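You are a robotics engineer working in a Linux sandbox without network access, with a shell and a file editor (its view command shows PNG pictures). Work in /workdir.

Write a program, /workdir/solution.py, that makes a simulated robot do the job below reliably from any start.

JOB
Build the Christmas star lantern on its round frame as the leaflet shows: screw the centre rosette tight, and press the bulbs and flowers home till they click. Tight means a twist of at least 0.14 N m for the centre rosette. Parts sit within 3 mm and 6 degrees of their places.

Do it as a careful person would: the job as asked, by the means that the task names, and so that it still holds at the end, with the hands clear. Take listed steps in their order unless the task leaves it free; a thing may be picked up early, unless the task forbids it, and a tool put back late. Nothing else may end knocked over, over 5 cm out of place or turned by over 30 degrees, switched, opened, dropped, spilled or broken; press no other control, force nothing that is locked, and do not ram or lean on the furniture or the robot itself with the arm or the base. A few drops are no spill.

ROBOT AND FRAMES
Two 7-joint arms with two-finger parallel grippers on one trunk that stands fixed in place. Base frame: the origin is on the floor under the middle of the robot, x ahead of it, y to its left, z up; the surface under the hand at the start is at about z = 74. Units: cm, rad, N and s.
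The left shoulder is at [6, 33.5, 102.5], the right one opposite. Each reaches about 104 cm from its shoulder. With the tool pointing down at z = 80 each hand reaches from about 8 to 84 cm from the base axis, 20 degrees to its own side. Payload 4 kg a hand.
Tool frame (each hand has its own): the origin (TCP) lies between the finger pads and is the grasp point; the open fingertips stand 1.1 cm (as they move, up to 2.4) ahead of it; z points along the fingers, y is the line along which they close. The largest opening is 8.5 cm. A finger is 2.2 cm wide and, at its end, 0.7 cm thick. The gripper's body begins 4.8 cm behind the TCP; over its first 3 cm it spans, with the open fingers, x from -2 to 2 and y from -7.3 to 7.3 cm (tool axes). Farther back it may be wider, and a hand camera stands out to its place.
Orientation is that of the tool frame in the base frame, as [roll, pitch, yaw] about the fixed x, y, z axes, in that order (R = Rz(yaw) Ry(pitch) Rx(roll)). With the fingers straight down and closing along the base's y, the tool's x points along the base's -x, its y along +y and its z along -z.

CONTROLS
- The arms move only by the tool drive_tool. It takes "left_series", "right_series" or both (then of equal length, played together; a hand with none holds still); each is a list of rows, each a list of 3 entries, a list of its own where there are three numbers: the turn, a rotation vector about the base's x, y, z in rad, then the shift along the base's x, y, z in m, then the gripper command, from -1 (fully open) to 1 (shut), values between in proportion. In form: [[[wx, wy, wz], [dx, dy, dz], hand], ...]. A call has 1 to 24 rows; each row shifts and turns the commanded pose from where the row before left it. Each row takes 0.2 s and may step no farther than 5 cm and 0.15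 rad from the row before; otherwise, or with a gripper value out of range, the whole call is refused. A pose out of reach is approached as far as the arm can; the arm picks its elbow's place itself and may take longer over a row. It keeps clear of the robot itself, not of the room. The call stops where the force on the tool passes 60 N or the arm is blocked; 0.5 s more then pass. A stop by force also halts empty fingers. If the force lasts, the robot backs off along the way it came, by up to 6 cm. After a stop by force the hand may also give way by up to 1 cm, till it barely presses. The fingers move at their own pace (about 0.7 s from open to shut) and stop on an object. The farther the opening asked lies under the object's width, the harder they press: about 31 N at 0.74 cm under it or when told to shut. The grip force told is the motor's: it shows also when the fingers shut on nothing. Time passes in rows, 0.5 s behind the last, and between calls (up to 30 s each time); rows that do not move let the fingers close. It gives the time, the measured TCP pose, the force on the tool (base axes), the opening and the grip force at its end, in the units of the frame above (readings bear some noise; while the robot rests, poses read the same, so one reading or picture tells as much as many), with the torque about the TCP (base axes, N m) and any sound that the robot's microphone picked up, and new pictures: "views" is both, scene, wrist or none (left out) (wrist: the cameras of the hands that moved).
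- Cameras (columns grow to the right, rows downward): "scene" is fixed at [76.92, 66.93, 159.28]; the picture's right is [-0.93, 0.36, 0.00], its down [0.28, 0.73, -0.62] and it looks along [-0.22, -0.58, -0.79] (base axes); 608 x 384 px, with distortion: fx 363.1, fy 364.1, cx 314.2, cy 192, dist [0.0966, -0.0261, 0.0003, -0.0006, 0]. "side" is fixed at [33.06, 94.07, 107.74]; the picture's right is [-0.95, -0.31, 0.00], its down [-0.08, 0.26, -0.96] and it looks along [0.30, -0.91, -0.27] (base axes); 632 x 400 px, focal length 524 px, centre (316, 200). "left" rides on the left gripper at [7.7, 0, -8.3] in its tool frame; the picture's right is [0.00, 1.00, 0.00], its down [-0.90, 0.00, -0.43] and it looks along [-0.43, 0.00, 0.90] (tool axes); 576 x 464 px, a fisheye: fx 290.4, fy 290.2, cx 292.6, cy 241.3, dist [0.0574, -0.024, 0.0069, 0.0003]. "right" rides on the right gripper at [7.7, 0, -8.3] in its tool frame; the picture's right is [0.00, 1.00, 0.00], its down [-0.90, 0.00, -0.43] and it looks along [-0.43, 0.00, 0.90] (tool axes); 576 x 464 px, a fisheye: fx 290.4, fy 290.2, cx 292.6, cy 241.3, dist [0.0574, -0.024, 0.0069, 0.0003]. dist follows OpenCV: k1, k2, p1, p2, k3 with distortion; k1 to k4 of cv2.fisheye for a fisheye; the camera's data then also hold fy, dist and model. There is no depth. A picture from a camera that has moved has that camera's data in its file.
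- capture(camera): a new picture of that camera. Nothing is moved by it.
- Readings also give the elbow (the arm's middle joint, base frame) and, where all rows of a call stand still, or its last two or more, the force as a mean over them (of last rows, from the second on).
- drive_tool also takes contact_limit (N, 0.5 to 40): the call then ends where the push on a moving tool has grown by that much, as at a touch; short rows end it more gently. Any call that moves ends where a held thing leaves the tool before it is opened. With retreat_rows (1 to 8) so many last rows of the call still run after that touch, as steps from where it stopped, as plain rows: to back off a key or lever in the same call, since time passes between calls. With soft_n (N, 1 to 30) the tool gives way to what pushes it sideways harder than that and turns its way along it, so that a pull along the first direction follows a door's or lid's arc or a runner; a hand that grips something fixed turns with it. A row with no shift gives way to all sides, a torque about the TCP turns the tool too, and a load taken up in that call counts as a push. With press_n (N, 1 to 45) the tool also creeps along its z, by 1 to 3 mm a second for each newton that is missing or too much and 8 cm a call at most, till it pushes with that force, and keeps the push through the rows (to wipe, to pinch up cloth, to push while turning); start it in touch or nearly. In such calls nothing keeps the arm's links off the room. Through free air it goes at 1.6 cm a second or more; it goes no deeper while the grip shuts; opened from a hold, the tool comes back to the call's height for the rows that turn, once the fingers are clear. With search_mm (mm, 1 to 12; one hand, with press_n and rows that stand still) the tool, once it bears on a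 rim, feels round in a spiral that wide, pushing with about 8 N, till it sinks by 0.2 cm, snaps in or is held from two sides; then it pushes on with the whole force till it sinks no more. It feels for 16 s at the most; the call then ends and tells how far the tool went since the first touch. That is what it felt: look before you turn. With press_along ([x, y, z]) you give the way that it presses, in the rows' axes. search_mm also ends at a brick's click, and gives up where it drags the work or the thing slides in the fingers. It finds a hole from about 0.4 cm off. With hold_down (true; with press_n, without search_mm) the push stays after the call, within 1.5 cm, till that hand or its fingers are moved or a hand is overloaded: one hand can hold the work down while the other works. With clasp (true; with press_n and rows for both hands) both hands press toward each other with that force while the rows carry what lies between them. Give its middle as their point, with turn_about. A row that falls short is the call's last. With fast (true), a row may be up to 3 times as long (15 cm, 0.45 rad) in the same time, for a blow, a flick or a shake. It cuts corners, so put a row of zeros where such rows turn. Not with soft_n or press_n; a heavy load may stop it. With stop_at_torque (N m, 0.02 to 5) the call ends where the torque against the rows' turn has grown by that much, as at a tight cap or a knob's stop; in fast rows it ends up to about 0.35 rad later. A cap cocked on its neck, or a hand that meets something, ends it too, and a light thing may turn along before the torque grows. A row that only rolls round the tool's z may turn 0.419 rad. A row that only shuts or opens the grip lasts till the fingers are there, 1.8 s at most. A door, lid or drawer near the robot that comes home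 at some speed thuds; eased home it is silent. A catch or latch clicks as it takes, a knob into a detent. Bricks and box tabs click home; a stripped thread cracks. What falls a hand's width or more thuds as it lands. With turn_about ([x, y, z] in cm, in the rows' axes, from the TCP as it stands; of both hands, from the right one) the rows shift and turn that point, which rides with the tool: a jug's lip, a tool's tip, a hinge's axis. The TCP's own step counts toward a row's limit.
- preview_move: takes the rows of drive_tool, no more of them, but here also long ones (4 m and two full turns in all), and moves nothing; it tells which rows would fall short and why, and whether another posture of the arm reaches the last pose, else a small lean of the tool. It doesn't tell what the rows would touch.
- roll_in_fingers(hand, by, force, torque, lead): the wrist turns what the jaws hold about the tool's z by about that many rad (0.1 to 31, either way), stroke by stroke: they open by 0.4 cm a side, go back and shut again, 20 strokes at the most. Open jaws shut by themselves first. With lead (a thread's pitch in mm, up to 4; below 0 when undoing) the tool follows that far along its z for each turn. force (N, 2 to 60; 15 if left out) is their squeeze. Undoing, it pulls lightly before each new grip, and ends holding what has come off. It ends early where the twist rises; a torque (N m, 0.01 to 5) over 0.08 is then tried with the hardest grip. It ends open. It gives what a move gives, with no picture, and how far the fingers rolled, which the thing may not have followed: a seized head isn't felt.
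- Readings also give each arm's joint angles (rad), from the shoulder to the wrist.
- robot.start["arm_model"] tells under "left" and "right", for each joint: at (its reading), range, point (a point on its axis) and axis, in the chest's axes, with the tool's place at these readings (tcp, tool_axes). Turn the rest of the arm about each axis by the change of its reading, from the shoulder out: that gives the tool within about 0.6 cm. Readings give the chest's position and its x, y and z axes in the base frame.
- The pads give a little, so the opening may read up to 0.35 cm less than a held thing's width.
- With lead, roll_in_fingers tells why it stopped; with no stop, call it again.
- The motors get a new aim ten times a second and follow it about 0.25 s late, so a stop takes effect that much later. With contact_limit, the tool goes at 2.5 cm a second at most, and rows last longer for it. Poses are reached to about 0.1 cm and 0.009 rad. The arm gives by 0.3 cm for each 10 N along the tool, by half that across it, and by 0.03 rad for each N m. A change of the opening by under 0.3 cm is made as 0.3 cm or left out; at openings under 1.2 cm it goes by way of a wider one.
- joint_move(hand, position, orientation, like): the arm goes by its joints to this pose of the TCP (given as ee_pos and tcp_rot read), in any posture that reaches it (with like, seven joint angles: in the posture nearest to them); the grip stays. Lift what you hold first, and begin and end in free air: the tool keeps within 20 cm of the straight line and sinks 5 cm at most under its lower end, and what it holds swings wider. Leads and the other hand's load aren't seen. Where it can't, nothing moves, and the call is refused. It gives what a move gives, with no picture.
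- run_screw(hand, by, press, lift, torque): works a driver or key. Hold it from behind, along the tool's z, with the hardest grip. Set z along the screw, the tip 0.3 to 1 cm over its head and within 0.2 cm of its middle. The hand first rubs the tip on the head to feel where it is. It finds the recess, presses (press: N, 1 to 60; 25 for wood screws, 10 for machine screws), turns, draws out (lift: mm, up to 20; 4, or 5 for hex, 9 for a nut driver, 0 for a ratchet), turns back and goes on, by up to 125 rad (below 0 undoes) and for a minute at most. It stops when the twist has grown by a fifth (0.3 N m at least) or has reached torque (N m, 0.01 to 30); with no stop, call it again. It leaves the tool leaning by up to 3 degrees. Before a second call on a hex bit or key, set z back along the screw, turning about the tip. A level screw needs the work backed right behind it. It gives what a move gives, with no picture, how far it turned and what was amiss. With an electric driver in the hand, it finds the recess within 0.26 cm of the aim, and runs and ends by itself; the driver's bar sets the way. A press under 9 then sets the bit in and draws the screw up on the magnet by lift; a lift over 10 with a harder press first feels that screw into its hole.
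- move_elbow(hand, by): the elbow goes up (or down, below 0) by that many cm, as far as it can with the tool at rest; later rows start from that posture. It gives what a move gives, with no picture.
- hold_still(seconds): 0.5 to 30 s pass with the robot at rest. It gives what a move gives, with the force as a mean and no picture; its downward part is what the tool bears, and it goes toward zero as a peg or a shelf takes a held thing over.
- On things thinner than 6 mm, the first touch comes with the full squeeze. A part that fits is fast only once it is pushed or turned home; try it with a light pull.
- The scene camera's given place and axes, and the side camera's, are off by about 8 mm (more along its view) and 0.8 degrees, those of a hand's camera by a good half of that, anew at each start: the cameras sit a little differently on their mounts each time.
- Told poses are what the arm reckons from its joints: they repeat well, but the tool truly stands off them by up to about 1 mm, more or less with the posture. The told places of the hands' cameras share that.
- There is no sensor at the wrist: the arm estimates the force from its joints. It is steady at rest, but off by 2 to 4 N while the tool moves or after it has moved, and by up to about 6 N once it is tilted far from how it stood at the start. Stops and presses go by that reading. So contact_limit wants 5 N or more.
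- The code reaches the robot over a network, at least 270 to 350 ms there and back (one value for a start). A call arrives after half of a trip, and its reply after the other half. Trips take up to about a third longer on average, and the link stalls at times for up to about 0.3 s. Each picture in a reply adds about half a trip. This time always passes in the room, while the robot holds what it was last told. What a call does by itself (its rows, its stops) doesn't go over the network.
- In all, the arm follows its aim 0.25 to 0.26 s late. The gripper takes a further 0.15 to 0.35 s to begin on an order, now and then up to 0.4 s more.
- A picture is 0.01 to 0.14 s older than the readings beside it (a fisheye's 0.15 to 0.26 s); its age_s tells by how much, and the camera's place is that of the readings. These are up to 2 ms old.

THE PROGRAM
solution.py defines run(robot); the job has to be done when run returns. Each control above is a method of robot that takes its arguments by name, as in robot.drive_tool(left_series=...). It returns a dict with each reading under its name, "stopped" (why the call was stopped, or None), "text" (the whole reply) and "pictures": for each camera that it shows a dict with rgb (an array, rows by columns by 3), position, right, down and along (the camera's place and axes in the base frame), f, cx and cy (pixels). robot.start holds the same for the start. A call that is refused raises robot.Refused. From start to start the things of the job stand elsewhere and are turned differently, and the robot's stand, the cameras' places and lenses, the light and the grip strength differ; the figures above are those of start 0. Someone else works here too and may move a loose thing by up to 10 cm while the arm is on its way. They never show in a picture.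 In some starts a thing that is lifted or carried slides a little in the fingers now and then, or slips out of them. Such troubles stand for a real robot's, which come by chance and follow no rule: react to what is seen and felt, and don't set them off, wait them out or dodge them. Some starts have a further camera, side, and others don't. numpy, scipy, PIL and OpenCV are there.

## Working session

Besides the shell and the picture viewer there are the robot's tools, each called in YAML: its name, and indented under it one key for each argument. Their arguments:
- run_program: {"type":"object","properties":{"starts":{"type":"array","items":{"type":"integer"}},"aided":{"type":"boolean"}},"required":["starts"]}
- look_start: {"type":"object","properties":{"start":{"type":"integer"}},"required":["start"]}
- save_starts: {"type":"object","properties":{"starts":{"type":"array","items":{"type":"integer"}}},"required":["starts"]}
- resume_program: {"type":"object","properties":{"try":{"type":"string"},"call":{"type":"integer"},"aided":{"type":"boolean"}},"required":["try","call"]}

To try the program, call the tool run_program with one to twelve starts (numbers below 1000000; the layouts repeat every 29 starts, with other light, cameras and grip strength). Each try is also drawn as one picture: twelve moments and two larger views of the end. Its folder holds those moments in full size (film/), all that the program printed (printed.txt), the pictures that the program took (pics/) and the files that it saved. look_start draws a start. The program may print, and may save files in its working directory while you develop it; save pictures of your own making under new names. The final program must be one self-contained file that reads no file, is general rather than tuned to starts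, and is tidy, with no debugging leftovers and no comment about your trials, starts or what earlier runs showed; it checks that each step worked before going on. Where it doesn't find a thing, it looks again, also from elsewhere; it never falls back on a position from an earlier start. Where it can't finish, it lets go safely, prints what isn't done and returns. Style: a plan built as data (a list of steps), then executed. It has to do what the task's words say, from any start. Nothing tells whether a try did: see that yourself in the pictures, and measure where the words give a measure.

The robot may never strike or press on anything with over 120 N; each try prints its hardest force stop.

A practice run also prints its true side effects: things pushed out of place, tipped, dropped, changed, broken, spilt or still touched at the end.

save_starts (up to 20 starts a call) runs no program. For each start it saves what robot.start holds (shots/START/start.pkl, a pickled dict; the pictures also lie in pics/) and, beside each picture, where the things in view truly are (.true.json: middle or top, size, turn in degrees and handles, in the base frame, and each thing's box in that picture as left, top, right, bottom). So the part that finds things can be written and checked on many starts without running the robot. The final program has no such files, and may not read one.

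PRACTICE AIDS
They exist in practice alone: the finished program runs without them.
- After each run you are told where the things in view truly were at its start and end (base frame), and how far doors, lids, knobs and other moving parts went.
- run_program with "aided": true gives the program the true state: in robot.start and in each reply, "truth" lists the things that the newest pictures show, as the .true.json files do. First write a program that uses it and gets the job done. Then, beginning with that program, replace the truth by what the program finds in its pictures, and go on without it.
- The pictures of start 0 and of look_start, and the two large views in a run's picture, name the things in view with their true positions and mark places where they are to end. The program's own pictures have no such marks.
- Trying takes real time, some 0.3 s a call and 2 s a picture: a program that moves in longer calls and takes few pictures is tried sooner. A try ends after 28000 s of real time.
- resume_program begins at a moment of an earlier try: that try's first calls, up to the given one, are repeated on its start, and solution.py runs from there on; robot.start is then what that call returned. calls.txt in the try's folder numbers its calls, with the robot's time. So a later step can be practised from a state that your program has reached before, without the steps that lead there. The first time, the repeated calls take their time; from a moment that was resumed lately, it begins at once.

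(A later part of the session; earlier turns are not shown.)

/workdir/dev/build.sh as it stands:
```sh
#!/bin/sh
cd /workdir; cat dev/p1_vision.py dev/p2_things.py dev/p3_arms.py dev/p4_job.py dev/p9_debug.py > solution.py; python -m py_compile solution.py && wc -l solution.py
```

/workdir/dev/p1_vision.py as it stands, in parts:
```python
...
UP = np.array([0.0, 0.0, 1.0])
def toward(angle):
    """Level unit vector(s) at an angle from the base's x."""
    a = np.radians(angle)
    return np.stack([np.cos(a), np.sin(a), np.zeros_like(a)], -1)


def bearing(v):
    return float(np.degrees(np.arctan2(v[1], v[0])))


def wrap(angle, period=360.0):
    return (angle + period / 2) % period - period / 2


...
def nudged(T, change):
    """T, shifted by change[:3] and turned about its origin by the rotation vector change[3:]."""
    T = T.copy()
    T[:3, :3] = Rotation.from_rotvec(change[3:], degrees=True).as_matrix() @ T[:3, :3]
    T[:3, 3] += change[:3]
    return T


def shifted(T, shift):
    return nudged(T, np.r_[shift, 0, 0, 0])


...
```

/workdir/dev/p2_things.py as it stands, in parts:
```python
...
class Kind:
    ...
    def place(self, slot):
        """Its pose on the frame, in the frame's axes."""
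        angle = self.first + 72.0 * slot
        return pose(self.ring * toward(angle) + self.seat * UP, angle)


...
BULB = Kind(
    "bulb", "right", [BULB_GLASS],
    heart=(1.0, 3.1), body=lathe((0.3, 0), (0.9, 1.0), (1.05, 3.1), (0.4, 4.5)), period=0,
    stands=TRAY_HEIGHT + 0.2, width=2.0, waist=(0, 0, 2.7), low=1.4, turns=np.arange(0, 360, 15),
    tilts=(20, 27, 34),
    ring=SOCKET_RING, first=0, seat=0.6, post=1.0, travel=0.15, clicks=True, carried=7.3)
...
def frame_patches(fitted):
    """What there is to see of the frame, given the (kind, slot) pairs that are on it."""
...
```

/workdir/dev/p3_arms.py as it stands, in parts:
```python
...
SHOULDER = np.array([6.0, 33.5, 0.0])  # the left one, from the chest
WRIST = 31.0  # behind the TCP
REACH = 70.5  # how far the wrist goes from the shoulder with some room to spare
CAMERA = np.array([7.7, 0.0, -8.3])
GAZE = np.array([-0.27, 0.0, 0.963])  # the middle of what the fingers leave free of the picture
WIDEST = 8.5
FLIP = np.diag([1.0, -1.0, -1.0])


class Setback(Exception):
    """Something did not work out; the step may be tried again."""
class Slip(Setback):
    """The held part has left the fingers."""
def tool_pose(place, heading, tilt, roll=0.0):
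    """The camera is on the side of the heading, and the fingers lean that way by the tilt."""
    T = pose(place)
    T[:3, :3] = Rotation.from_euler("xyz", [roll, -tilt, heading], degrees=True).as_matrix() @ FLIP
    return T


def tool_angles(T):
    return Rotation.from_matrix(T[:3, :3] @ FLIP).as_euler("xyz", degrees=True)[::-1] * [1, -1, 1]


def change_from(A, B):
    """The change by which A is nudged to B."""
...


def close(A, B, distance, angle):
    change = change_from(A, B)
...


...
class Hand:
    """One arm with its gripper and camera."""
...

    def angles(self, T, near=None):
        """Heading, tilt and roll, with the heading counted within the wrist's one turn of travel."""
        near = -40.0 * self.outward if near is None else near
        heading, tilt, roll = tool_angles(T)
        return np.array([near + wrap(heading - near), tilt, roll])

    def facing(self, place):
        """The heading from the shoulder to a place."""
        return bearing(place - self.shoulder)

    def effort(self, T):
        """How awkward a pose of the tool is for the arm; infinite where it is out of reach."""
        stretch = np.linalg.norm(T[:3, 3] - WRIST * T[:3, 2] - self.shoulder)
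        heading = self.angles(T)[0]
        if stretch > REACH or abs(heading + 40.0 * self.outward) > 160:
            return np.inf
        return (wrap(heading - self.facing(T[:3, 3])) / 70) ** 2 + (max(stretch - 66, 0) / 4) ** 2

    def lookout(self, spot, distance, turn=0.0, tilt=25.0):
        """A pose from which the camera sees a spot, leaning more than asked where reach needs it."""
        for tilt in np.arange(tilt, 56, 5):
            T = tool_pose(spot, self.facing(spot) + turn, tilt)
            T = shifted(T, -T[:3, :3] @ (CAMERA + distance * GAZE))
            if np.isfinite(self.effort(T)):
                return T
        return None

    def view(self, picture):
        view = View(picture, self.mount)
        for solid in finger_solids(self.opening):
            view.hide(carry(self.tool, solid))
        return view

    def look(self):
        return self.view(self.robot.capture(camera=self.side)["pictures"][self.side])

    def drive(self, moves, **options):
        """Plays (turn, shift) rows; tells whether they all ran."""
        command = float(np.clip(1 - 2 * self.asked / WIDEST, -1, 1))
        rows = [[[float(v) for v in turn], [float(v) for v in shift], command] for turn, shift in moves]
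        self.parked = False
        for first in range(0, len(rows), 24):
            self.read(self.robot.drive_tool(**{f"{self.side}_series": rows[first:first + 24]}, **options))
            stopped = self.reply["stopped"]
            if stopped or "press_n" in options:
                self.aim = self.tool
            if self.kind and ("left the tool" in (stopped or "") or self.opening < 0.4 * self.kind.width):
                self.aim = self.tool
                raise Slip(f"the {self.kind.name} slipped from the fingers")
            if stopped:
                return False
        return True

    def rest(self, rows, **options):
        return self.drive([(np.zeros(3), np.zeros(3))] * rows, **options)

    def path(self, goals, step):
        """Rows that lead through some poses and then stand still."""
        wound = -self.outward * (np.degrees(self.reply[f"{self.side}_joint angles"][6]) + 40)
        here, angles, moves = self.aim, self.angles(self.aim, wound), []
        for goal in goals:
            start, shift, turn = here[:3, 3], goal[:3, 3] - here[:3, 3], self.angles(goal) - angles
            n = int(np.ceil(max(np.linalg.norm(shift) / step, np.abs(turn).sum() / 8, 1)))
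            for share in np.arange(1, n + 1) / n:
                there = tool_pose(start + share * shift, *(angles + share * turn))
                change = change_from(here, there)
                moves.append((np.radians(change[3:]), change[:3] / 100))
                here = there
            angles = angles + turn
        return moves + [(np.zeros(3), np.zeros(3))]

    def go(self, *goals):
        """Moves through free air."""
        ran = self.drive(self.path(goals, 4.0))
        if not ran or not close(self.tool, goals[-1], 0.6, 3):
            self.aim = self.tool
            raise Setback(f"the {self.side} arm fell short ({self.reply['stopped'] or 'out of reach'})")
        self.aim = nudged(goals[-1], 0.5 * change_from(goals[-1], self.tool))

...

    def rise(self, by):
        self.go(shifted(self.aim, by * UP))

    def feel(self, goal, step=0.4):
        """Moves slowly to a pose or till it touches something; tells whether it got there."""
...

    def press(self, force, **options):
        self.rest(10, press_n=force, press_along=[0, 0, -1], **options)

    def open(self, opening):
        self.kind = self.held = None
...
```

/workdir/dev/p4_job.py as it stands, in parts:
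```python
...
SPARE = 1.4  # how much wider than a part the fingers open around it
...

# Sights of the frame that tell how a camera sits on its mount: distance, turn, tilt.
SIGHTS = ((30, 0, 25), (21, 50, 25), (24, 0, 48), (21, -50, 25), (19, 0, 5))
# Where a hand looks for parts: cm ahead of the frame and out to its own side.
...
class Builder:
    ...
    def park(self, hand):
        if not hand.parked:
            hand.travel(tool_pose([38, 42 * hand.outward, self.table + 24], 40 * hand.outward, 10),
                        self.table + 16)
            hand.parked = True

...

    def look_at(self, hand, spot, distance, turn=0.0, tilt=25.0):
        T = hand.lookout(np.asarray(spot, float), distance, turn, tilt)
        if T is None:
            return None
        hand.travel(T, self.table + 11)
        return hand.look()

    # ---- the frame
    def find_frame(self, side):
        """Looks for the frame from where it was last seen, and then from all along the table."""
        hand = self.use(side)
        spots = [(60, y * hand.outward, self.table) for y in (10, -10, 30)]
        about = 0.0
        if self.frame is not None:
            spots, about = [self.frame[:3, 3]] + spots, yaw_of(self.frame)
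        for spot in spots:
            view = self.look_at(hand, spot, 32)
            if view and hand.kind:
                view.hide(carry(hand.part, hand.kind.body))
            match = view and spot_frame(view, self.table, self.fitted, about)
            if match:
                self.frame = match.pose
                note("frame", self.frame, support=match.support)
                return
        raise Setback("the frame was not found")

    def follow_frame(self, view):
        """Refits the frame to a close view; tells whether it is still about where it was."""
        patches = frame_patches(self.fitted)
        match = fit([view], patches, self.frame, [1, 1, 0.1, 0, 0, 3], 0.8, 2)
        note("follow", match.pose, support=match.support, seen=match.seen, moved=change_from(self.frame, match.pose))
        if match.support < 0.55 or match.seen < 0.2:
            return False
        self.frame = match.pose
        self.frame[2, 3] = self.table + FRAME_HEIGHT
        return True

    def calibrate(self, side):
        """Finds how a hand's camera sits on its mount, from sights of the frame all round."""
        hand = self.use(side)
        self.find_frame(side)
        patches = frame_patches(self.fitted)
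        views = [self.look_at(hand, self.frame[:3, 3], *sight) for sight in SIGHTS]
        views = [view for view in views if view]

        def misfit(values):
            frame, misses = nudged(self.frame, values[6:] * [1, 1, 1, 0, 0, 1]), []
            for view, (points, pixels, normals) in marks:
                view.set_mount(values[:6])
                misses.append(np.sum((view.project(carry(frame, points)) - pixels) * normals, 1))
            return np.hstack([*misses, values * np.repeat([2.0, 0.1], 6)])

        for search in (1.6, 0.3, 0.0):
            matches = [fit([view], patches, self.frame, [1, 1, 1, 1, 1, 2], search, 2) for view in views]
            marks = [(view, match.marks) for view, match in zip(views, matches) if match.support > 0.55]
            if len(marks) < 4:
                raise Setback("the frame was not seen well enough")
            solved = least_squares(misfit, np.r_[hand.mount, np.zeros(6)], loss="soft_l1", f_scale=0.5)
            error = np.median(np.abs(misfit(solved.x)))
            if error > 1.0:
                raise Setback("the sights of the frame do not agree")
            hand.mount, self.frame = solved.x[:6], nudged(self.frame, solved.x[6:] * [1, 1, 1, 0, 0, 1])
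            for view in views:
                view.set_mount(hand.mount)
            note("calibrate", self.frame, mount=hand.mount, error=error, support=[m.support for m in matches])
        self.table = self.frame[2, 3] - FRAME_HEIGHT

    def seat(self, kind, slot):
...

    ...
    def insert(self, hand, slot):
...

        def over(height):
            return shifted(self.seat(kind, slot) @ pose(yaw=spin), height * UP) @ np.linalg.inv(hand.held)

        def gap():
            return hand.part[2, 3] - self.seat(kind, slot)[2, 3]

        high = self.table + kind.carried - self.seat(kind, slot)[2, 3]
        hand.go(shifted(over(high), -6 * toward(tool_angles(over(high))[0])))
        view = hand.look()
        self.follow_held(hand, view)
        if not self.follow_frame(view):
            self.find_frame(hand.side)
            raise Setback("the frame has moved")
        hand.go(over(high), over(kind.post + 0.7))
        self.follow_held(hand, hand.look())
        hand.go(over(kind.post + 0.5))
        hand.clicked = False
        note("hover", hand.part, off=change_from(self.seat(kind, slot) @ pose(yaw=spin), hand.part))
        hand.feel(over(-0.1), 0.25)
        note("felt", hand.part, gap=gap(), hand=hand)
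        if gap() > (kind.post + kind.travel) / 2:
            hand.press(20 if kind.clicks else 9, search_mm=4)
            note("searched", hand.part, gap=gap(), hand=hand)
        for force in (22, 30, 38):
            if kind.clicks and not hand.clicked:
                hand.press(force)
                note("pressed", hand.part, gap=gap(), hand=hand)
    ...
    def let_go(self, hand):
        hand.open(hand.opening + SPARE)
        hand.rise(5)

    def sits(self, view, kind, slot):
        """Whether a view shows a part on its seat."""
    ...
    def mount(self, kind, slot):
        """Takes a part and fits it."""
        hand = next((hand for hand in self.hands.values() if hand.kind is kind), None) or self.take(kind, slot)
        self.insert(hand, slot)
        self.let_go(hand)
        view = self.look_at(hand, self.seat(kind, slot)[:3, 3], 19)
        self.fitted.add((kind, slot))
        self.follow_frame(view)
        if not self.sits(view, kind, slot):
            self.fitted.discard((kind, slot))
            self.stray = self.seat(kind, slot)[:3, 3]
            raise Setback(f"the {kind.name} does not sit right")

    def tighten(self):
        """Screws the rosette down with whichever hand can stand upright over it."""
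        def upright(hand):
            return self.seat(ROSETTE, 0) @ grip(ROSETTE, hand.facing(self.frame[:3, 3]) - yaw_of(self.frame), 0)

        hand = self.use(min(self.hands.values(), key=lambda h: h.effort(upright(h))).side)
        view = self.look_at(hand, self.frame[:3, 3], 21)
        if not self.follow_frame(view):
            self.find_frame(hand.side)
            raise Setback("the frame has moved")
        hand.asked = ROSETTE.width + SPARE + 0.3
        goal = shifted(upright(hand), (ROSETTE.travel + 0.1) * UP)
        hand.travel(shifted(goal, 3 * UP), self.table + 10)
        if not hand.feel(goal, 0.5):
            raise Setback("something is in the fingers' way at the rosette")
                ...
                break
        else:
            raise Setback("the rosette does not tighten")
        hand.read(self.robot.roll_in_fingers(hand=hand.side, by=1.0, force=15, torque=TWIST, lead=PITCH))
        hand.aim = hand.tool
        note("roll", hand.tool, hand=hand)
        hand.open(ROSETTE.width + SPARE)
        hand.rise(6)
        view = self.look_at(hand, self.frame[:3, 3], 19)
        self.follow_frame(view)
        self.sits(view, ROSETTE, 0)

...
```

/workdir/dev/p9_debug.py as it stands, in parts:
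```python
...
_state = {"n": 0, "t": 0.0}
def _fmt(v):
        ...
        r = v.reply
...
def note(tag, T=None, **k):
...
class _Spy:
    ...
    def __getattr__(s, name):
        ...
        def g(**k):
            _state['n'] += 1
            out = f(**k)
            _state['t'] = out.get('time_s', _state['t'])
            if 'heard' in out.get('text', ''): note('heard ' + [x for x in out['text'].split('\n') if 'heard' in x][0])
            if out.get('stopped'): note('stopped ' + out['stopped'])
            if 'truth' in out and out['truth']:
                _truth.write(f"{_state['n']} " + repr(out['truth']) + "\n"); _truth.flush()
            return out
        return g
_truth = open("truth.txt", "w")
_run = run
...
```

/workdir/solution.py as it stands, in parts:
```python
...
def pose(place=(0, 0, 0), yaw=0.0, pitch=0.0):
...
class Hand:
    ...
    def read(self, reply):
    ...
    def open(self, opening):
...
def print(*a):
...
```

run_program:
  starts: [1]
  aided: true

```text
start 1: the program ran to its end; ended at 130 s after 68 calls; force stops 0; side effects: parol point1 is still touched; picture: runs/011_start1/film.png
truly, at the start (base frame, cm): round lantern frame middle [65.0, 11.1, 76.1], turned -93.0 degrees; star point middle [57.9, 50.2, 75.4], turned -93.0 degrees; star point middle [57.9, 41.7, 75.4], turned -90.0 degrees; star point middle [57.8, 33.3, 75.4], turned -87.0 degrees; star point middle [71.6, 46.0, 75.4], turned 87.0 degrees; star point middle [71.6, 37.4, 75.4], turned 90.0 degrees; lantern bulb middle [71.5, -11.1, 77.0], turned -83.0 degrees; shell flower middle [52.7, -14.3, 75.5], turned -83.0 degrees; lantern bulb middle [72.0, -15.6, 77.0], turned -83.0 degrees; shell flower middle [53.7, -22.3, 75.5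], turned -83.0 degrees; lantern bulb middle [72.5, -20.0, 77.0], turned -83.0 degrees; shell flower middle [54.6, -30.2, 75.5], turned -83.0 degrees; lantern bulb middle [73.1, -24.5, 77.0], turned -83.0 degrees; shell flower middle [62.1, -13.2, 75.5], turned -83.0 degrees; lantern bulb middle [73.6, -29.0, 77.0], turned -83.0 degrees; shell flower middle [63.1, -21.1, 75.5], turned -83.0 degrees
truly, at the end (base frame, cm): round lantern frame middle [65.0, 11.1, 76.1], turned -93.0 degrees; star point middle [57.9, 50.2, 75.4], turned -93.0 degrees; star point middle [38.3, 42.3, 95.9], turned -50.0 degrees; star point middle [71.8, 10.7, 76.2], turned -93.0 degrees; star point middle [71.6, 46.0, 75.4], turned 87.0 degrees; star point middle [71.6, 37.4, 75.4], turned 90.0 degrees; lantern bulb middle [71.5, -11.1, 77.0], turned -83.0 degrees; shell flower middle [52.7, -14.3, 75.5], turned -83.0 degrees; lantern bulb middle [72.0, -15.6, 77.0], turned -83.0 degrees; shell flower middle [53.7, -22.3, 75.5], turned -83.0 degrees; lantern bulb middle [72.5, -20.0, 77.0], turned -83.0 degrees; shell flower middle [54.6, -30.2, 75.5], turned -83.0 degrees; lantern bulb middle [73.1, -24.5, 77.0], turned -83.0 degrees; shell flower middle [62.1, -13.2, 75.5], turned -83.0 degrees; lantern bulb middle [73.6, -29.0, 77.0], turned -83.0 degrees; shell flower middle [63.1, -21.1, 75.5], turned -83.0 degrees
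lay star point 2: the left arm fell short (out of reach)
lay star point 2: the left arm fell short (out of reach)
lay star point 2: the left arm fell short (out of reach)
lay star point 2: the left arm fell short (out of reach)
lay star point 2: the left arm fell short (out of reach)
lay star point 2: the left arm fell short (out of reach)
not done: lay star point 2; lay star point 3; lay star point 4; lay star point 5; set the rosette on its stud; screw the rosette tight; press flower 1 home; press flower 2 home; press flower 3 home; press flower 4 home; press flower 5 home; press bulb 1 home; press bulb 2 home; press bulb 3 home; press bulb 4 home; press bulb 5 home; take the hands away
```

```bash
cd /workdir; ls runs/011_start1; cat runs/011_start1/log.txt; wc -l dev/p*.py
```

```text
calls.txt
film
film.png
log.txt
pics
printed.txt
solution.py
truth.txt
  [5] frame [64.13 11.54 75.26] y-2.9 l0.0 support=0.98
  [15] calibrate [64.   11.27 75.51] y-3.0 l0.0 mount=[ 0.32 -0.05 -0.29 -0.1  -0.11  0.02] error=0.38 support=[0.95 0.92 1.   0.96 0.96]
  [15] calibrate [64.   11.27 75.51] y-3.0 l0.0 mount=[ 0.32 -0.06 -0.29 -0.1  -0.11  0.02] error=0.38 support=[0.95 0.92 1.   0.96 0.96]
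  [15] calibrate [64.01 11.27 75.51] y-2.9 l0.0 mount=[ 0.32 -0.05 -0.29 -0.1  -0.12  0.02] error=0.37 support=[0.95 0.92 1.   0.96 0.95]
[15 t33 cpu1] done: set the left camera
  [18] frame [63.95 11.16 75.89] y-3.1 l0.0 support=0.95
  [28] calibrate [64.09 11.26 75.45] y-3.4 l0.0 mount=[-0.24 -0.02  0.51  0.34  0.38  0.39] error=0.36 support=[0.95 0.97 0.98 0.95 0.98]
  [28] calibrate [64.09 11.27 75.45] y-3.4 l0.0 mount=[-0.24 -0.02  0.51  0.35  0.38  0.37] error=0.36 support=[0.94 0.97 0.99 0.94 0.98]
  [28] calibrate [64.09 11.27 75.45] y-3.4 l0.0 mount=[-0.25 -0.02  0.51  0.34  0.38  0.38] error=0.36 support=[0.94 0.97 0.99 0.95 0.97]
[28 t60 cpu2] done: set the right camera
  [31] spotted [56.59 41.74 74.71] y-0.1 l0.0 cost=0.07
  [31] spotted [56.57 33.33 74.79] y3.0 l0.0 cost=0.05
  [31] spotted [72.39 37.46 74.77] y180.0 l0.0 cost=8.08
  [31] spotted [72.4  45.95 74.77] y176.8 l0.0 cost=7.71
  [31] spotted [56.62 50.19 74.7 ] y-3.3 l0.0 cost=0.14
  [33] near [56.61 33.25 74.77] y3.1 l0.0 support=0.76 seen=1. shares=[0.94 1.   0.7  0.69]
  [33] both [56.56 33.26 74.57] y3.0 l0.0 support=0.74
  [36] shut [56.58 33.25 74.65] y3.2 l0.0 opening=4.68 off=[ 0.05 -0.03  0.07  0.03 -0.01  0.18] tilt=[ 3.15 15.   -0.  ]
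  [39] held [64.75 11.11 80.02] y-3.7 l0.3 support=0.66 seen=1. shares=[0.72 1.   0.51 0.71] moved=[ 0.02  0.04 -0.    0.    0.   -0.02] opening=4.68
  [39] follow [63.98 11.29 75.56] y-2.9 l0.0 support=0.97 seen=0.49 moved=[-0.1   0.03  0.11  0.    0.    0.49]
  [41] held [70.58 10.98 77.7 ] y-3.0 l0.2 support=0.71 seen=0.97 shares=[0.81 1.   0.49 0.76] moved=[-0.01  0.05 -0.06  0.    0.   -0.04] opening=4.68
  [42] hover [70.6  11.05 77.57] y-2.9 l0.2 off=[0.03 0.09 2.12 0.17 0.11 0.01]
  [43] felt [70.57 11.01 75.44] y-3.0 l0.2 gap=-0.01 hand=F[0.5, -2.1, 2.8] w4.68 [-2.9 14.9  0.2] 
  [47] follow [63.99 11.26 75.52] y-2.9 l0.0 support=0.95 seen=0.74 moved=[ 0.01 -0.03  0.07  0.    0.    0.  ]
  [47] sits [70.49 10.9  75.38] y-3.3 l1.5 support=0.92 seen=1. shares=[0.59 1.   1.   0.97] off=[-0.09 -0.02 -0.07 -0.66  1.31 -0.39]
[47 t95 cpu3] done: lay star point 1
  [49] spotted [56.6  41.71 74.69] y-0.0 l0.0 cost=1.44
  [49] spotted [72.4  37.42 74.77] y179.9 l0.0 cost=1.94
  [49] spotted [72.38 45.91 74.81] y176.7 l0.0 cost=1.98
  [49] spotted [56.64 50.19 74.68] y-3.4 l0.0 cost=1.51
  [51] near [56.62 41.76 74.7 ] y-0.2 l0.0 support=0.76 seen=1. shares=[0.97 1.   0.7  0.67]
  [51] both [56.6  41.74 74.61] y-0.1 l0.0 support=0.75
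  [54] shut [56.61 41.76 74.65] y-0.2 l0.0 opening=4.75 off=[ 0.03 -0.04  0.04  0.2   0.33 -0.03] tilt=[-0.2 15.  -0. ]
[56 t113 cpu4] lay star point 2: the left arm fell short (out of reach)
[58 t115 cpu4] lay star point 2: the left arm fell short (out of reach)
[60 t118 cpu4] lay star point 2: the left arm fell short (out of reach)
[62 t120 cpu4] lay star point 2: the left arm fell short (out of reach)
[64 t123 cpu4] lay star point 2: the left arm fell short (out of reach)
[66 t125 cpu4] lay star point 2: the left arm fell short (out of reach)
[68 t130 cpu4] not done: lay star point 2; lay star point 3; lay star point 4; lay star point 5; set the rosette on its stud; screw the rosette tight; press flower 1 home; press flower 2 home; press flower 3 home; press flower 4 home; press flower 5 home; press bulb 1 home; press bulb 2 home; press bulb 3 home; press bulb 4 home; press bulb 5 home; take the hands away
  295 dev/p1_vision.py
  146 dev/p2_things.py
  193 dev/p3_arms.py
  367 dev/p4_job.py
   37 dev/p9_debug.py
 1038 total
```

View /workdir/runs/011_start1/film.png

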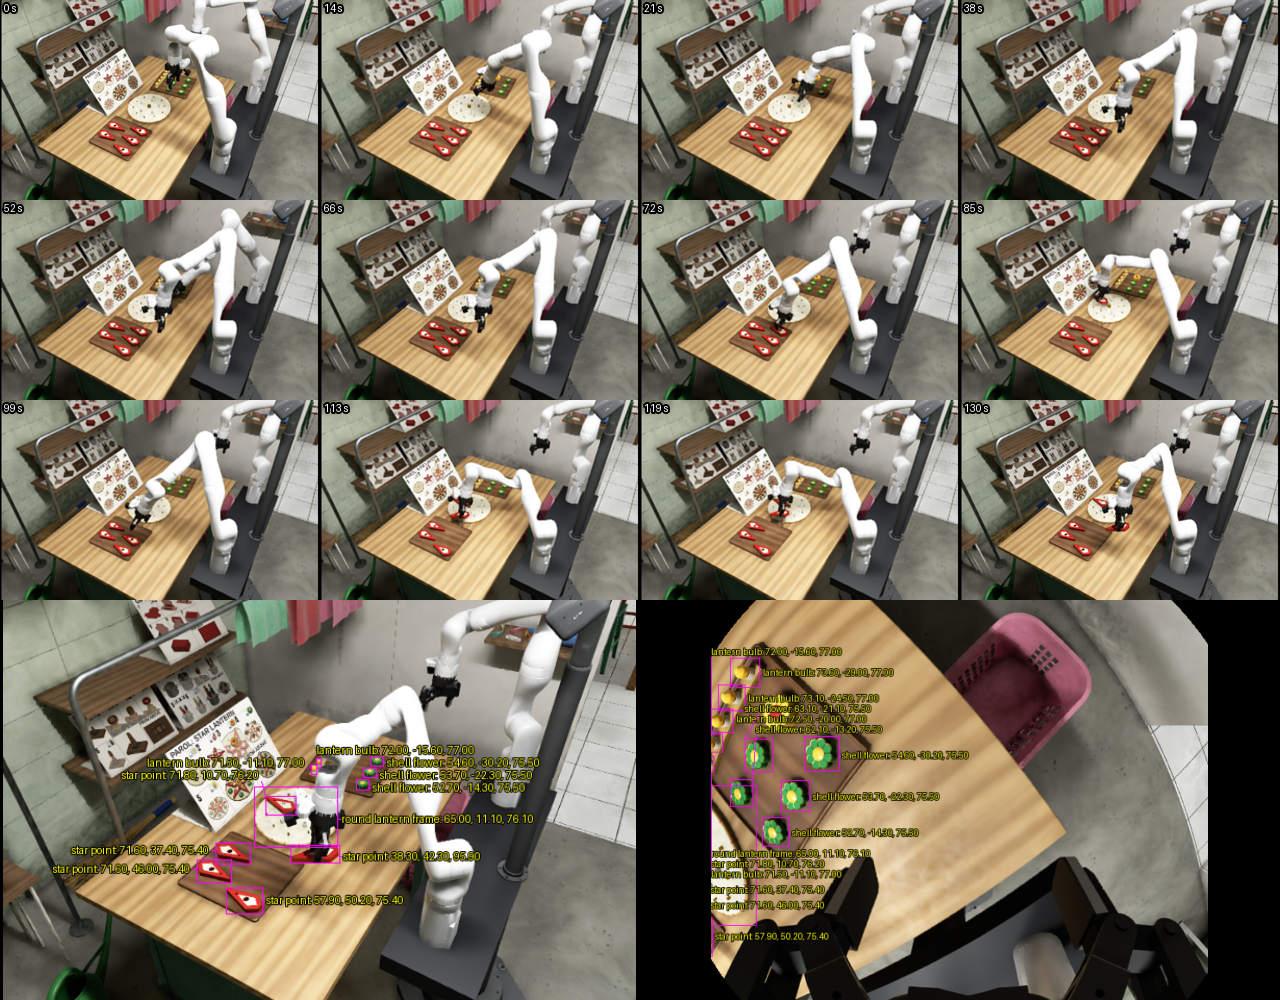

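```bash
cd /workdir; cat > dev/e7.py <<'EOF'

def run(robot):
    h = Hand(robot, 'left'); h.asked = 0
    def show(t): builtins.print(t, h.reply['left_ee_pos'], np.round(tool_angles(h.tool),1), np.round(np.degrees(h.reply['left_joint angles'])), h.reply['left_elbow'], [x for x in h.reply['text'].split('\n') if not x.startswith(('left_','right_','truth'))][:6])
    show('start')
    goal = tool_pose([64.3,12.2,81],69,15)
    rows=[[list(map(float,a)),list(map(float,b)),1.0] for a,b in h.path([goal],4.0)]
    r=robot.preview_move(left_series=rows); builtins.print({k:v for k,v in r.items()})
    mv=h.path([goal],4.0)
    for k in range(0,len(mv),3):
        h.drive(mv[k:k+3]); show(k)
EOF
cat dev/p1_vision.py dev/p2_things.py dev/p3_arms.py > solution.py; echo "import builtins" >> solution.py; cat dev/e7.py >> solution.py
```

```text
(no output)
```

resume_program:
  try: "011_start1"
  call: 55

```text
start 1: the program ran to its end; ended at 116 s after 5 calls; force stops 0; side effects: parol point1 is still touched; picture: runs/012_start1/film.png
truly, at the start (base frame, cm): round lantern frame middle [65.0, 11.1, 76.1], turned -93.0 degrees; star point middle [57.9, 50.2, 75.4], turned -93.0 degrees; star point middle [57.9, 41.7, 75.4], turned -90.0 degrees; star point middle [57.8, 33.3, 75.4], turned -87.0 degrees; star point middle [71.6, 46.0, 75.4], turned 87.0 degrees; star point middle [71.6, 37.4, 75.4], turned 90.0 degrees; lantern bulb middle [71.5, -11.1, 77.0], turned -83.0 degrees; shell flower middle [52.7, -14.3, 75.5], turned -83.0 degrees; lantern bulb middle [72.0, -15.6, 77.0], turned -83.0 degrees; shell flower middle [53.7, -22.3, 75.5], turned -83.0 degrees; lantern bulb middle [72.5, -20.0, 77.0], turned -83.0 degrees; shell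 flower middle [54.6, -30.2, 75.5], turned -83.0 degrees; lantern bulb middle [73.1, -24.5, 77.0], turned -83.0 degrees; shell flower middle [62.1, -13.2, 75.5], turned -83.0 degrees; lantern bulb middle [73.6, -29.0, 77.0], turned -83.0 degrees; shell flower middle [63.1, -21.1, 75.5], turned -83.0 degrees
truly, at the end (base frame, cm): round lantern frame middle [65.0, 11.1, 76.1], turned -93.0 degrees; star point middle [57.9, 50.2, 75.4], turned -93.0 degrees; star point middle [61.6, 25.9, 79.7], turned -53.0 degrees; star point middle [71.8, 10.7, 76.2], turned -93.0 degrees; star point middle [71.6, 46.0, 75.4], turned 87.0 degrees; star point middle [71.6, 37.4, 75.4], turned 90.0 degrees; lantern bulb middle [71.5, -11.1, 77.0], turned -83.0 degrees; shell flower middle [52.7, -14.3, 75.5], turned -83.0 degrees; lantern bulb middle [72.0, -15.6, 77.0], turned -83.0 degrees; shell flower middle [53.7, -22.3, 75.5], turned -83.0 degrees; lantern bulb middle [72.5, -20.0, 77.0], turned -83.0 degrees; shell flower middle [54.6, -30.2, 75.5], turned -83.0 degrees; lantern bulb middle [73.1, -24.5, 77.0], turned -83.0 degrees; shell flower middle [62.1, -13.2, 75.5], turned -83.0 degrees; lantern bulb middle [73.6, -29.0, 77.0], turned -83.0 degrees; shell flower middle [63.1, -21.1, 75.5], turned -83.0 degrees
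start [57.22, 41.73, 82.87] [-0.3 15.   0.1] [  24.   46.   56.  107.  116.  -47. -114.] [34.2, 21.29, 131.4] ['time_s: 109.9', "left joints allow a turn about the tool's z of: [5.934, -1.047]", 'chest position: [0.01, -0.01, 102.48]', 'chest axes: [[1.0, 0.0, 0.0], [0.0, 1.0, 0.0], [0.0, 0.0, 1.0]]']
{'stopped': None, 'text': 'left hand would fall short: row 5, 6, 7, 8, 9 (row 5: joint 7 at its end (1 is at the shoulder); short by 0.4 cm and 0.017 rad; another posture of the arm reaches the last pose)', 'left hand would fall short': 'row 5, 6, 7, 8, 9 (row 5: joint 7 at its end (1 is at the shoulder); short by 0.4 cm and 0.017 rad; another posture of the arm reaches the last pose)', 'pictures': {}}
0 [59.6, 31.91, 82.15] [22.7 15.   0.4] [  47.   63.   79.  103.  108.  -61. -151.] [32.39, 5.88, 121.0] ['time_s: 111.8', "left joints allow a turn about the tool's z of: [6.283, -0.349]", 'chest position: [0.01, -0.01, 102.48]', 'chest axes: [[1.0, 0.0, 0.0], [0.0, 1.0, 0.0], [0.0, 0.0, 1.0]]']
3 [61.12, 25.66, 81.79] [37.  15.1  0.2] [  54.   81.   98.   95.   99.  -82. -175.] [31.31, -0.1, 108.61] ['time_s: 113.4', 'left hand out of reach, approached as far as the arm can: row 2 (row 2: joint 7 at its end (1 is at the shoulder); short by 0.4 cm and 0.017 rad)', "left joints allow a turn about the tool's z of: [6.283, 0.0]", 'chest position: [0.01, -0.01, 102.48]', 'chest axes: [[1.0, 0.0, 0.0], [0.0, 1.0, 0.0], [0.0, 0.0, 1.0]]']
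6 [61.11, 25.58, 81.77] [37.6 15.   0.1] [  54.   86.  104.   95.   94.  -89. -175.] [32.1, 0.0, 104.8] ['time_s: 114.6', 'left hand out of reach, approached as far as the arm can: row 1 (row 1: joint 7 at its end (1 is at the shoulder); short by 3.2 cm and 0.122 rad)', "left joints allow a turn about the tool's z of: [6.109, 0.0]", 'chest position: [0.01, -0.01, 102.48]', 'chest axes: [[1.0, 0.0, 0.0], [0.0, 1.0, 0.0], [0.0, 0.0, 1.0]]']
9 [61.1, 25.56, 81.79] [37.6 15.   0.1] [  54.   86.  104.   95.   94.  -89. -175.] [31.99, -0.0, 104.79] ['time_s: 115.7', "left joints allow a turn about the tool's z of: [6.109, 0.0]", 'chest position: [0.01, -0.01, 102.48]', 'chest axes: [[1.0, 0.0, 0.0], [0.0, 1.0, 0.0], [0.0, 0.0, 1.0]]']
```

```bash
cd /workdir; python - <<'EOF'
p='dev/p9_debug.py'; s=open(p).read()
s=s.replace("""            if 'heard' in""","""            for side in ('left', 'right'):
                if side + '_series' in k or k.get('hand') == side:
                    if side + '_ee_pos' in out:
                        T = pose(out[side + '_ee_pos']); T[:3, :3] = Rotation.from_euler('xyz', out[side + '_tcp_rot']).as_matrix()
                        _joints.write(f"{_state['n']} {name[:5]} {side[0]} {_fmt(T[:3, 3])} {np.round(tool_angles(T)).astype(int)} q{np.round(np.degrees(out[side + '_joint angles'])).astype(int)} e{np.round(out[side + '_elbow']).astype(int)}\\n"); _joints.flush()
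            if 'out of reach' in out.get('text', ''): note([x for x in out['text'].split('\\n') if 'out of reach' in x][0])
            if 'heard' in""")
s=s.replace('_truth = open("truth.txt", "w")','_truth = open("truth.txt", "w"); _joints = open("joints.txt", "w")')
open(p,'w').write(s)
EOF
dev/build.sh; echo "PLAN[:] = PLAN[:3]" >> solution.py
```

```text
1044 solution.py
```

run_program:
  starts: [1]
  aided: true

```text
start 1: the program ran to its end; ended at 95 s after 47 calls; force stops 0; side effects: none; picture: runs/013_start1/film.png
truly, at the start (base frame, cm): round lantern frame middle [65.0, 11.1, 76.1], turned -93.0 degrees; star point middle [57.9, 50.2, 75.4], turned -93.0 degrees; star point middle [57.9, 41.7, 75.4], turned -90.0 degrees; star point middle [57.8, 33.3, 75.4], turned -87.0 degrees; star point middle [71.6, 46.0, 75.4], turned 87.0 degrees; star point middle [71.6, 37.4, 75.4], turned 90.0 degrees; lantern bulb middle [71.5, -11.1, 77.0], turned -83.0 degrees; shell flower middle [52.7, -14.3, 75.5], turned -83.0 degrees; lantern bulb middle [72.0, -15.6, 77.0], turned -83.0 degrees; shell flower middle [53.7, -22.3, 75.5], turned -83.0 degrees; lantern bulb middle [72.5, -20.0, 77.0], turned -83.0 degrees; shell flower middle [54.6, -30.2, 75.5], turned -83.0 degrees; lantern bulb middle [73.1, -24.5, 77.0], turned -83.0 degrees; shell flower middle [62.1, -13.2, 75.5], turned -83.0 degrees; lantern bulb middle [73.6, -29.0, 77.0], turned -83.0 degrees; shell flower middle [63.1, -21.1, 75.5], turned -83.0 degrees
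truly, at the end (base frame, cm): round lantern frame middle [65.0, 11.1, 76.1], turned -93.0 degrees; star point middle [57.9, 50.2, 75.4], turned -93.0 degrees; star point middle [57.9, 41.7, 75.4], turned -90.0 degrees; star point middle [71.8, 10.8, 76.2], turned -93.0 degrees; star point middle [71.6, 46.0, 75.4], turned 87.0 degrees; star point middle [71.6, 37.4, 75.4], turned 90.0 degrees; lantern bulb middle [71.5, -11.1, 77.0], turned -83.0 degrees; shell flower middle [52.7, -14.3, 75.5], turned -83.0 degrees; lantern bulb middle [72.0, -15.6, 77.0], turned -83.0 degrees; shell flower middle [53.7, -22.3, 75.5], turned -83.0 degrees; lantern bulb middle [72.5, -20.0, 77.0], turned -83.0 degrees; shell flower middle [54.6, -30.2, 75.5], turned -83.0 degrees; lantern bulb middle [73.1, -24.5, 77.0], turned -83.0 degrees; shell flower middle [62.1, -13.2, 75.5], turned -83.0 degrees; lantern bulb middle [73.6, -29.0, 77.0], turned -83.0 degrees; shell flower middle [63.1, -21.1, 75.5], turned -83.0 degrees
```

```bash
cd /workdir; cat runs/013_start1/joints.txt
```

```text
1 drive r [ 40.18 -38.37  99.66] [5 8 0] q[-35   4 -26 113   0  56  15] e[  8 -35 144]
2 drive r [ 38.05 -41.91  98.03] [-40  10   0] q[-32   3 -21 118   8  51 -34] e[  7 -34 144]
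3 drive l [51.99 13.36 94.86] [-23  25   0] q[ 22  17  -1 112  -1  26   1] e[ 18  29 143]
4 drive l [51.98 13.36 94.87] [-24  25   0] q[ 22  17  -1 112  -1  26   1] e[ 18  29 143]
6 drive l [56.32 14.5  94.04] [-21  25   0] q[ 22  22   3 106  -3  27   3] e[ 21  28 142]
8 drive l [58.09  8.17 85.14] [29 25  0] q[ 60  46  39  91  -7  38 -58] e[ 22   7 132]
10 drive l [53.14 15.67 84.27] [-21  48   0] q[ 45  40  35 140  23 -48 -30] e[ 26  14 134]
12 drive l [61.88 17.96 85.17] [-71  25   0] q[ 21  44  30  90 123 -56 -73] e[ 34  23 132]
14 drive l [61.06 12.72 84.99] [-21   5   0] q[  47   53   54   79  134  -65 -148] e[ 30   8 127]
16 drive l [38.04 42.08 98.16] [40 10  0] q[  61   36  110  120  141  -67 -156] e[ 19  12 136]
17 drive r [57.2   6.06 96.34] [38 25  0] q[ 12  40 -45  81  41  47 -29] e[ 32 -28 135]
19 drive r [57.29  6.11 94.73] [38 25  0] q[ 13  41 -43  83  43  45 -30] e[ 33 -28 134]
21 drive r [63.7   4.31 85.8 ] [88 25  0] q[  0  68 -65  61  42  61  40] e[ 45 -34 119]
23 drive r [54.64  3.89 84.89] [37 48  0] q[ 44  40  10 120  12 -28 -15] e[ 26 -15 135]
25 drive r [57.2  12.58 85.77] [-12  25   0] q[ 71  59  46  65 -21  54 -50] e[ 18   1 124]
27 drive r [61.23  9.05 85.64] [38  5  0] q[ 44  60  20  45 -19  73   9] e[ 33  -8 123]
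29 drive r [ 38.   -41.91  97.98] [-40  10   0] q[ 42   1  55 120   5  50 -30] e[  8 -33 144]
30 drive l [54.44 40.27 88.91] [ 8 25  0] q[  38   37   68  120  108  -40 -113] e[ 27  18 136]
32 drive l [55.76 33.23 82.09] [ 3 15  0] q[  39   48   62  112  112  -45 -123] e[ 31  14 130]
34 drive l [57.21 33.37 80.33] [ 3 15  0] q[  37   50   60  110  110  -45 -123] e[ 33  14 129]
35 drive l [57.22 33.36 77.39] [ 3 15  0] q[  36   54   58  110  105  -44 -120] e[ 34  14 127]
36 drive l [57.24 33.35 77.43] [ 3 15  0] q[  36   54   58  110  105  -44 -120] e[ 34  14 127]
37 drive l [57.19 33.4  82.77] [ 3 15  0] q[  39   49   63  109  114  -48 -127] e[ 31  14 130]
38 drive l [65.28 11.09 82.73] [-3 15  0] q[  53   60   63   82  120  -58 -159] e[ 29   4 123]
40 drive l [71.22 10.84 80.52] [-2 15  0] q[  46   67   62   68  119  -61 -165] e[ 33   6 119]
42 drive l [71.23 10.88 80.25] [-2 15  0] q[  46   67   62   68  119  -61 -165] e[ 34   6 119]
43 drive l [71.21 10.91 78.23] [-2 15  0] q[  46   68   61   68  118  -59 -164] e[ 34   5 118]
44 drive l [71.23 10.9  78.15] [-2 15  0] q[  46   68   61   68  118  -59 -164] e[ 34   5 118]
45 drive l [71.24 10.94 83.09] [-2 15  0] q[  46   65   63   67  121  -64 -166] e[ 33   6 120]
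46 drive l [64.37 13.13 83.42] [-19  25   0] q[  49   49   51   98  110  -39 -124] e[ 28   9 130]
```

```bash
cd /workdir; python - <<'EOF'
p='dev/p3_arms.py'; s=open(p).read()
a=s.index("    def angles(self, T, near=None):"); b=s.index("    def view(self, picture):")
s=s[:a]+'''    def facing(self, place):
        """The heading from the shoulder to a place."""
        return bearing(place - self.shoulder)

    def angles(self, T, wound=0.0):
        """Heading, tilt and roll, with the heading counted within the wrist's one turn of travel."""
        near = self.facing(T[:3, 3]) + wound
        heading, tilt, roll = tool_angles(T)
        return np.array([near + wrap(heading - near), tilt, roll])

    def posture(self, T):
        """Rough joint angles for a pose with the elbow up, and how far the wrist is from the shoulder."""
        wrist = T[:3, 3] - WRIST * T[:3, 2] - self.shoulder
        stretch = np.linalg.norm(wrist)
        rise, at_shoulder, at_wrist = np.degrees([np.arcsin(wrist[2] / stretch), *(
            np.arccos(np.clip((stretch ** 2 + a ** 2 - b ** 2) / (2 * stretch * a), -1, 1))
            for a, b in ((UPPER_ARM, FOREARM), (FOREARM, UPPER_ARM)))])
        lean = np.degrees(np.arcsin(T[:3, 2] @ toward(bearing(wrist))))
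        turn = wrap(tool_angles(T)[0] - bearing(wrist))
        return np.array([-self.outward * bearing(wrist), 90 - rise - at_shoulder, 0, at_shoulder + at_wrist,
                         0, 90 + rise - at_wrist - lean, -self.outward * turn]), stretch

    def effort(self, T):
        """How awkward a pose is: far off, much turned, or with the wrist straight; infinite out of reach."""
        joints, stretch = self.posture(T)
        if stretch > REACH or abs(joints[6]) > 155 or joints[5] > 105:
            return np.inf
        return (max(stretch - 66, 0) / 4) ** 2 + (joints[6] / 80) ** 2 + (max(15 - joints[5], 0) / 25) ** 2

    def lookout(self, spot, distance, turn=0.0, roll=0.0):
        """A pose from which the camera looks about straight down on a spot; None if out of reach."""
        poses = [tool_pose(spot, self.facing(spot) + turn, tilt, roll) for tilt in (20, 25, 15, 30, 10, 35, 40, 50)]
        poses = [shifted(T, -T[:3, :3] @ (CAMERA + distance * GAZE)) for T in poses]
        efforts = [self.effort(T) + 0.05 * rank for rank, T in enumerate(poses)]
        return poses[np.argmin(efforts)] if np.isfinite(min(efforts)) else None

'''+s[b:]
s=s.replace("WRIST = 31.0  # behind the TCP\n","UPPER_ARM, FOREARM, WRIST = 42.0, 31.5, 31.0  # the last is from the wrist to the TCP\n")
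s=s.replace('''        wound = -self.outward * (np.degrees(self.reply[f"{self.side}_joint angles"][6]) + 40)
        here, angles, moves = self.aim, self.angles(self.aim, wound), []
''','''        joints = np.degrees(self.reply[f"{self.side}_joint angles"])
        here, angles, moves = self.aim, self.angles(self.aim, -self.outward * (joints[4] + joints[6])), []
''')
a=s.index("    def go(self, *goals):"); b=s.index("    def rise(self, by):")
s=s[:a]+'''    def arrive(self, goal):
        """Checks that a move got there. The arm lags its aim a little, so the aim is only drawn toward it."""
        if self.reply["stopped"] or not close(self.tool, goal, 0.6, 3):
            self.aim = self.tool
            raise Setback(f"the {self.side} arm fell short ({self.reply['stopped'] or 'out of reach'})")
        self.aim = nudged(goal, 0.5 * change_from(goal, self.tool))

    def go(self, *goals):
        """Moves through free air, in straight lines."""
        self.drive(self.path(goals, 4.0))
        self.arrive(goals[-1])

    def swing(self, goal, height):
        """Goes to a pose by the joints, at least so high; this also puts the arm into a fresh posture."""
        start, end = (shifted(T, max(height - T[2, 3], 0) * UP) for T in (self.aim, goal))
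        if start[2, 3] > self.aim[2, 3] + 0.5:
            self.go(start)
        try:
            self.take_in(self.robot.joint_move(
                hand=self.side, position=end[:3, 3].tolist(), like=np.radians(self.posture(end)[0]).tolist(),
                orientation=Rotation.from_matrix(end[:3, :3]).as_euler("xyz").tolist()))
        except self.robot.Refused:
            self.go(end)
        self.arrive(end)
        if end[2, 3] > goal[2, 3]:
            self.go(goal)

    def travel(self, goal, height):
        """Goes across to a pose at least so high: in straight lines, unless the posture is in the way."""
        way = [shifted(T, max(height - T[2, 3], 0) * UP) for T in (self.aim, goal)] + [goal]
        rows = self.rows(self.path(way, 4.0))
        if len(rows) > 24 or "fall short" in self.robot.preview_move(**{f"{self.side}_series": rows})["text"]:
            self.swing(goal, height + SAG)
        else:
            self.go(*way)

'''+s[b:]
a=s.index("    def drive(self, moves, **options):"); b=s.index("    def rest(self, rows")
s=s[:a]+'''    def rows(self, moves):
        command = float(np.clip(1 - 2 * self.asked / WIDEST, -1, 1))
        return [[turn.tolist(), shift.tolist(), command] for turn, shift in moves]

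    def take_in(self, reply):
        """Reads the reply to a move, and checks that a held part is still there."""
        self.read(reply)
        self.parked = False
        if reply["stopped"]:
            self.aim = self.tool
        if self.kind and ("left the tool" in (reply["stopped"] or "") or self.opening < 0.4 * self.kind.width):
            raise Slip(f"the {self.kind.name} slipped from the fingers")

    def drive(self, moves, **options):
        """Plays (turn, shift) rows; tells whether they all ran."""
        rows = self.rows(moves)
        for first in range(0, len(rows), 24):
            self.take_in(self.robot.drive_tool(**{f"{self.side}_series": rows[first:first + 24]}, **options))
            if self.reply["stopped"]:
                return False
        return True

'''+s[b:]
s=s.replace('''        self.rest(10, press_n=force, press_along=[0, 0, -1], **options)
''','''        self.rest(10, press_n=force, press_along=[0, 0, -1], **options)
        self.aim = self.tool
''')
s=s.replace("WIDEST = 8.5\n","WIDEST = 8.5\nSAG = 5.0  # how far the tool may sink in a move by the joints\n")
s=s.replace("            n = int(np.ceil(max(np.linalg.norm(shift) / step, np.abs(turn).sum() / 8, 1)))\n            for share in np.arange(1, n + 1) / n:","            n = int(np.ceil(max(np.linalg.norm(shift) / step, np.abs(turn).sum() / 8) - 1e-6))\n            for share in np.linspace(0, 1, n + 1)[1:]:")
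open(p,'w').write(s)

p='dev/p4_job.py'; s=open(p).read()
s=s.replace("""distance, turn, tilt.
SIGHTS = ((30, 0, 25), (21, 50, 25), (24, 0, 48), (21, -50, 25), (19, 0, 5))""","""distance, turn, roll.
SIGHTS = ((25, 0, 30), (23, 55, 0), (25, 0, -30), (23, -55, 0))""")
s=s.replace("""            hand.travel(tool_pose([38, 42 * hand.outward, self.table + 24], 40 * hand.outward, 10),
                        self.table + 16)""","""            hand.swing(tool_pose([38, 42 * hand.outward, self.table + 24], 15 * hand.outward, 0), self.table + 16)""")
s=s.replace("""    def look_at(self, hand, spot, distance, turn=0.0, tilt=25.0):
        T = hand.lookout(np.asarray(spot, float), distance, turn, tilt)
        if T is None:
            return None
        hand.travel(T, self.table + 11)
        return hand.look()
""","""    def look_at(self, hand, spot, *sight):
        T = hand.lookout(np.asarray(spot, float), *sight)
        if T is None:
            return None
        hand.swing(T, self.tallest() + 2.5 + SAG + (3 if hand.kind else 0))
        return hand.look()

    def tallest(self):
        return self.table + (6.5 if (BULB, 0) in self.fitted else 5.3)
""")
s=s.replace("""                note("frame", self.frame, support=match.support)
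                return
""","""                note("frame", self.frame, support=match.support)
                return view
""")
s=s.replace("""        self.find_frame(side)
        patches = frame_patches(self.fitted)
        views = [self.look_at(hand, self.frame[:3, 3], *sight) for sight in SIGHTS]
""","""        patches = frame_patches(self.fitted)
        views = [self.find_frame(side)] + [self.look_at(hand, self.frame[:3, 3], *sight) for sight in SIGHTS]
""")
s=s.replace("""        hand.go(shifted(over(high), -6 * toward(tool_angles(over(high))[0])))
""","""        hand.travel(shifted(over(high), -6 * toward(tool_angles(over(high))[0])), over(high)[2, 3])
""")
s=s.replace("hand.feel(over(-0.1), 0.25)","hand.feel(over(-0.25), 0.25)")
s=s.replace("""        hand.open(hand.opening + SPARE)
        hand.rise(5)
""","""        hand.open(hand.opening + SPARE)
        above = shifted(hand.aim, 7 * UP)
        hand.go(above, shifted(above, -5 * toward(tool_angles(above)[0])))
""")
s=s.replace("""        view = self.look_at(hand, self.seat(kind, slot)[:3, 3], 19)
        self.fitted.add""","""        view = hand.look()
        self.fitted.add""")
s=s.replace("view = self.look_at(hand, self.frame[:3, 3], 21)","view = self.look_at(hand, self.frame[:3, 3], 23)")
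s=s.replace("view = self.look_at(hand, self.frame[:3, 3], 19)","view = self.look_at(hand, self.frame[:3, 3], 21)")
open(p,'w').write(s)
p='dev/p9_debug.py'; s=open(p).read()
s=s.replace("            _state['n'] += 1\n            out = f(**k)","""            try: out = f(**k)
            except s.Refused as e:
                note(f'refused {name} {e}'); raise
            if name == 'preview_move':
                if 'fall short' in out['text']: note('preview ' + out['text'][:200])
                return out
            _state['n'] += 1""")
open(p,'w').write(s)
EOF
dev/build.sh
```

```text
1090 solution.py
```

run_program:
  starts: [1]
  aided: true

```text
start 1: the program ran to its end; ended at 637 s after 339 calls; force stops 0; side effects: none; picture: runs/014_start1/film.png
truly, at the start (base frame, cm): round lantern frame middle [65.0, 11.1, 76.1], turned -93.0 degrees; star point middle [57.9, 50.2, 75.4], turned -93.0 degrees; star point middle [57.9, 41.7, 75.4], turned -90.0 degrees; star point middle [57.8, 33.3, 75.4], turned -87.0 degrees; star point middle [71.6, 46.0, 75.4], turned 87.0 degrees; star point middle [71.6, 37.4, 75.4], turned 90.0 degrees; lantern bulb middle [71.5, -11.1, 77.0], turned -83.0 degrees; shell flower middle [52.7, -14.3, 75.5], turned -83.0 degrees; lantern bulb middle [72.0, -15.6, 77.0], turned -83.0 degrees; shell flower middle [53.7, -22.3, 75.5], turned -83.0 degrees; lantern bulb middle [72.5, -20.0, 77.0], turned -83.0 degrees; shell flower middle [54.6, -30.2, 75.5], turned -83.0 degrees; lantern bulb middle [73.1, -24.5, 77.0], turned -83.0 degrees; shell flower middle [62.1, -13.2, 75.5], turned -83.0 degrees; lantern bulb middle [73.6, -29.0, 77.0], turned -83.0 degrees; shell flower middle [63.1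, -21.1, 75.5], turned -83.0 degrees
truly, at the end (base frame, cm): round lantern frame middle [65.0, 11.1, 76.1], turned -93.0 degrees; star point middle [66.9, 18.4, 76.2], turned -21.0 degrees; star point middle [71.9, 10.7, 76.2], turned -93.0 degrees; star point middle [66.1, 3.7, 76.2], turned -165.0 degrees; star point middle [58.1, 16.1, 76.2], turned 51.0 degrees; star point middle [57.6, 6.9, 76.2], turned 123.0 degrees; lantern bulb middle [71.5, -11.1, 77.0], turned -83.0 degrees; shell flower middle [52.7, -14.3, 75.5], turned -83.0 degrees; lantern bulb middle [72.0, -15.6, 77.0], turned -83.0 degrees; shell flower middle [53.7, -22.3, 75.5], turned -83.0 degrees; lantern bulb middle [72.5, -20.0, 77.0], turned -83.0 degrees; shell flower middle [54.6, -30.2, 75.5], turned -83.0 degrees; lantern bulb middle [73.1, -24.5, 77.0], turned -83.0 degrees; shell flower middle [62.1, -13.2, 75.5], turned -83.0 degrees; lantern bulb middle [73.6, -29.0, 77.0], turned -83.0 degrees; shell flower middle [63.1, -21.1, 75.5], turned -83.0 degrees
lay star point 1: the fingers missed the star point
lay star point 5: the star point does not sit right
lay star point 5: no loose star point was found
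lay star point 5: no loose star point was found
lay star point 5: no loose star point was found
lay star point 5: no loose star point was found
lay star point 5: no loose star point was found
not done: lay star point 5; set the rosette on its stud; screw the rosette tight; press flower 1 home; press flower 2 home; press flower 3 home; press flower 4 home; press flower 5 home; press bulb 1 home; press bulb 2 home; press bulb 3 home; press bulb 4 home; press bulb 5 home; take the hands away
```

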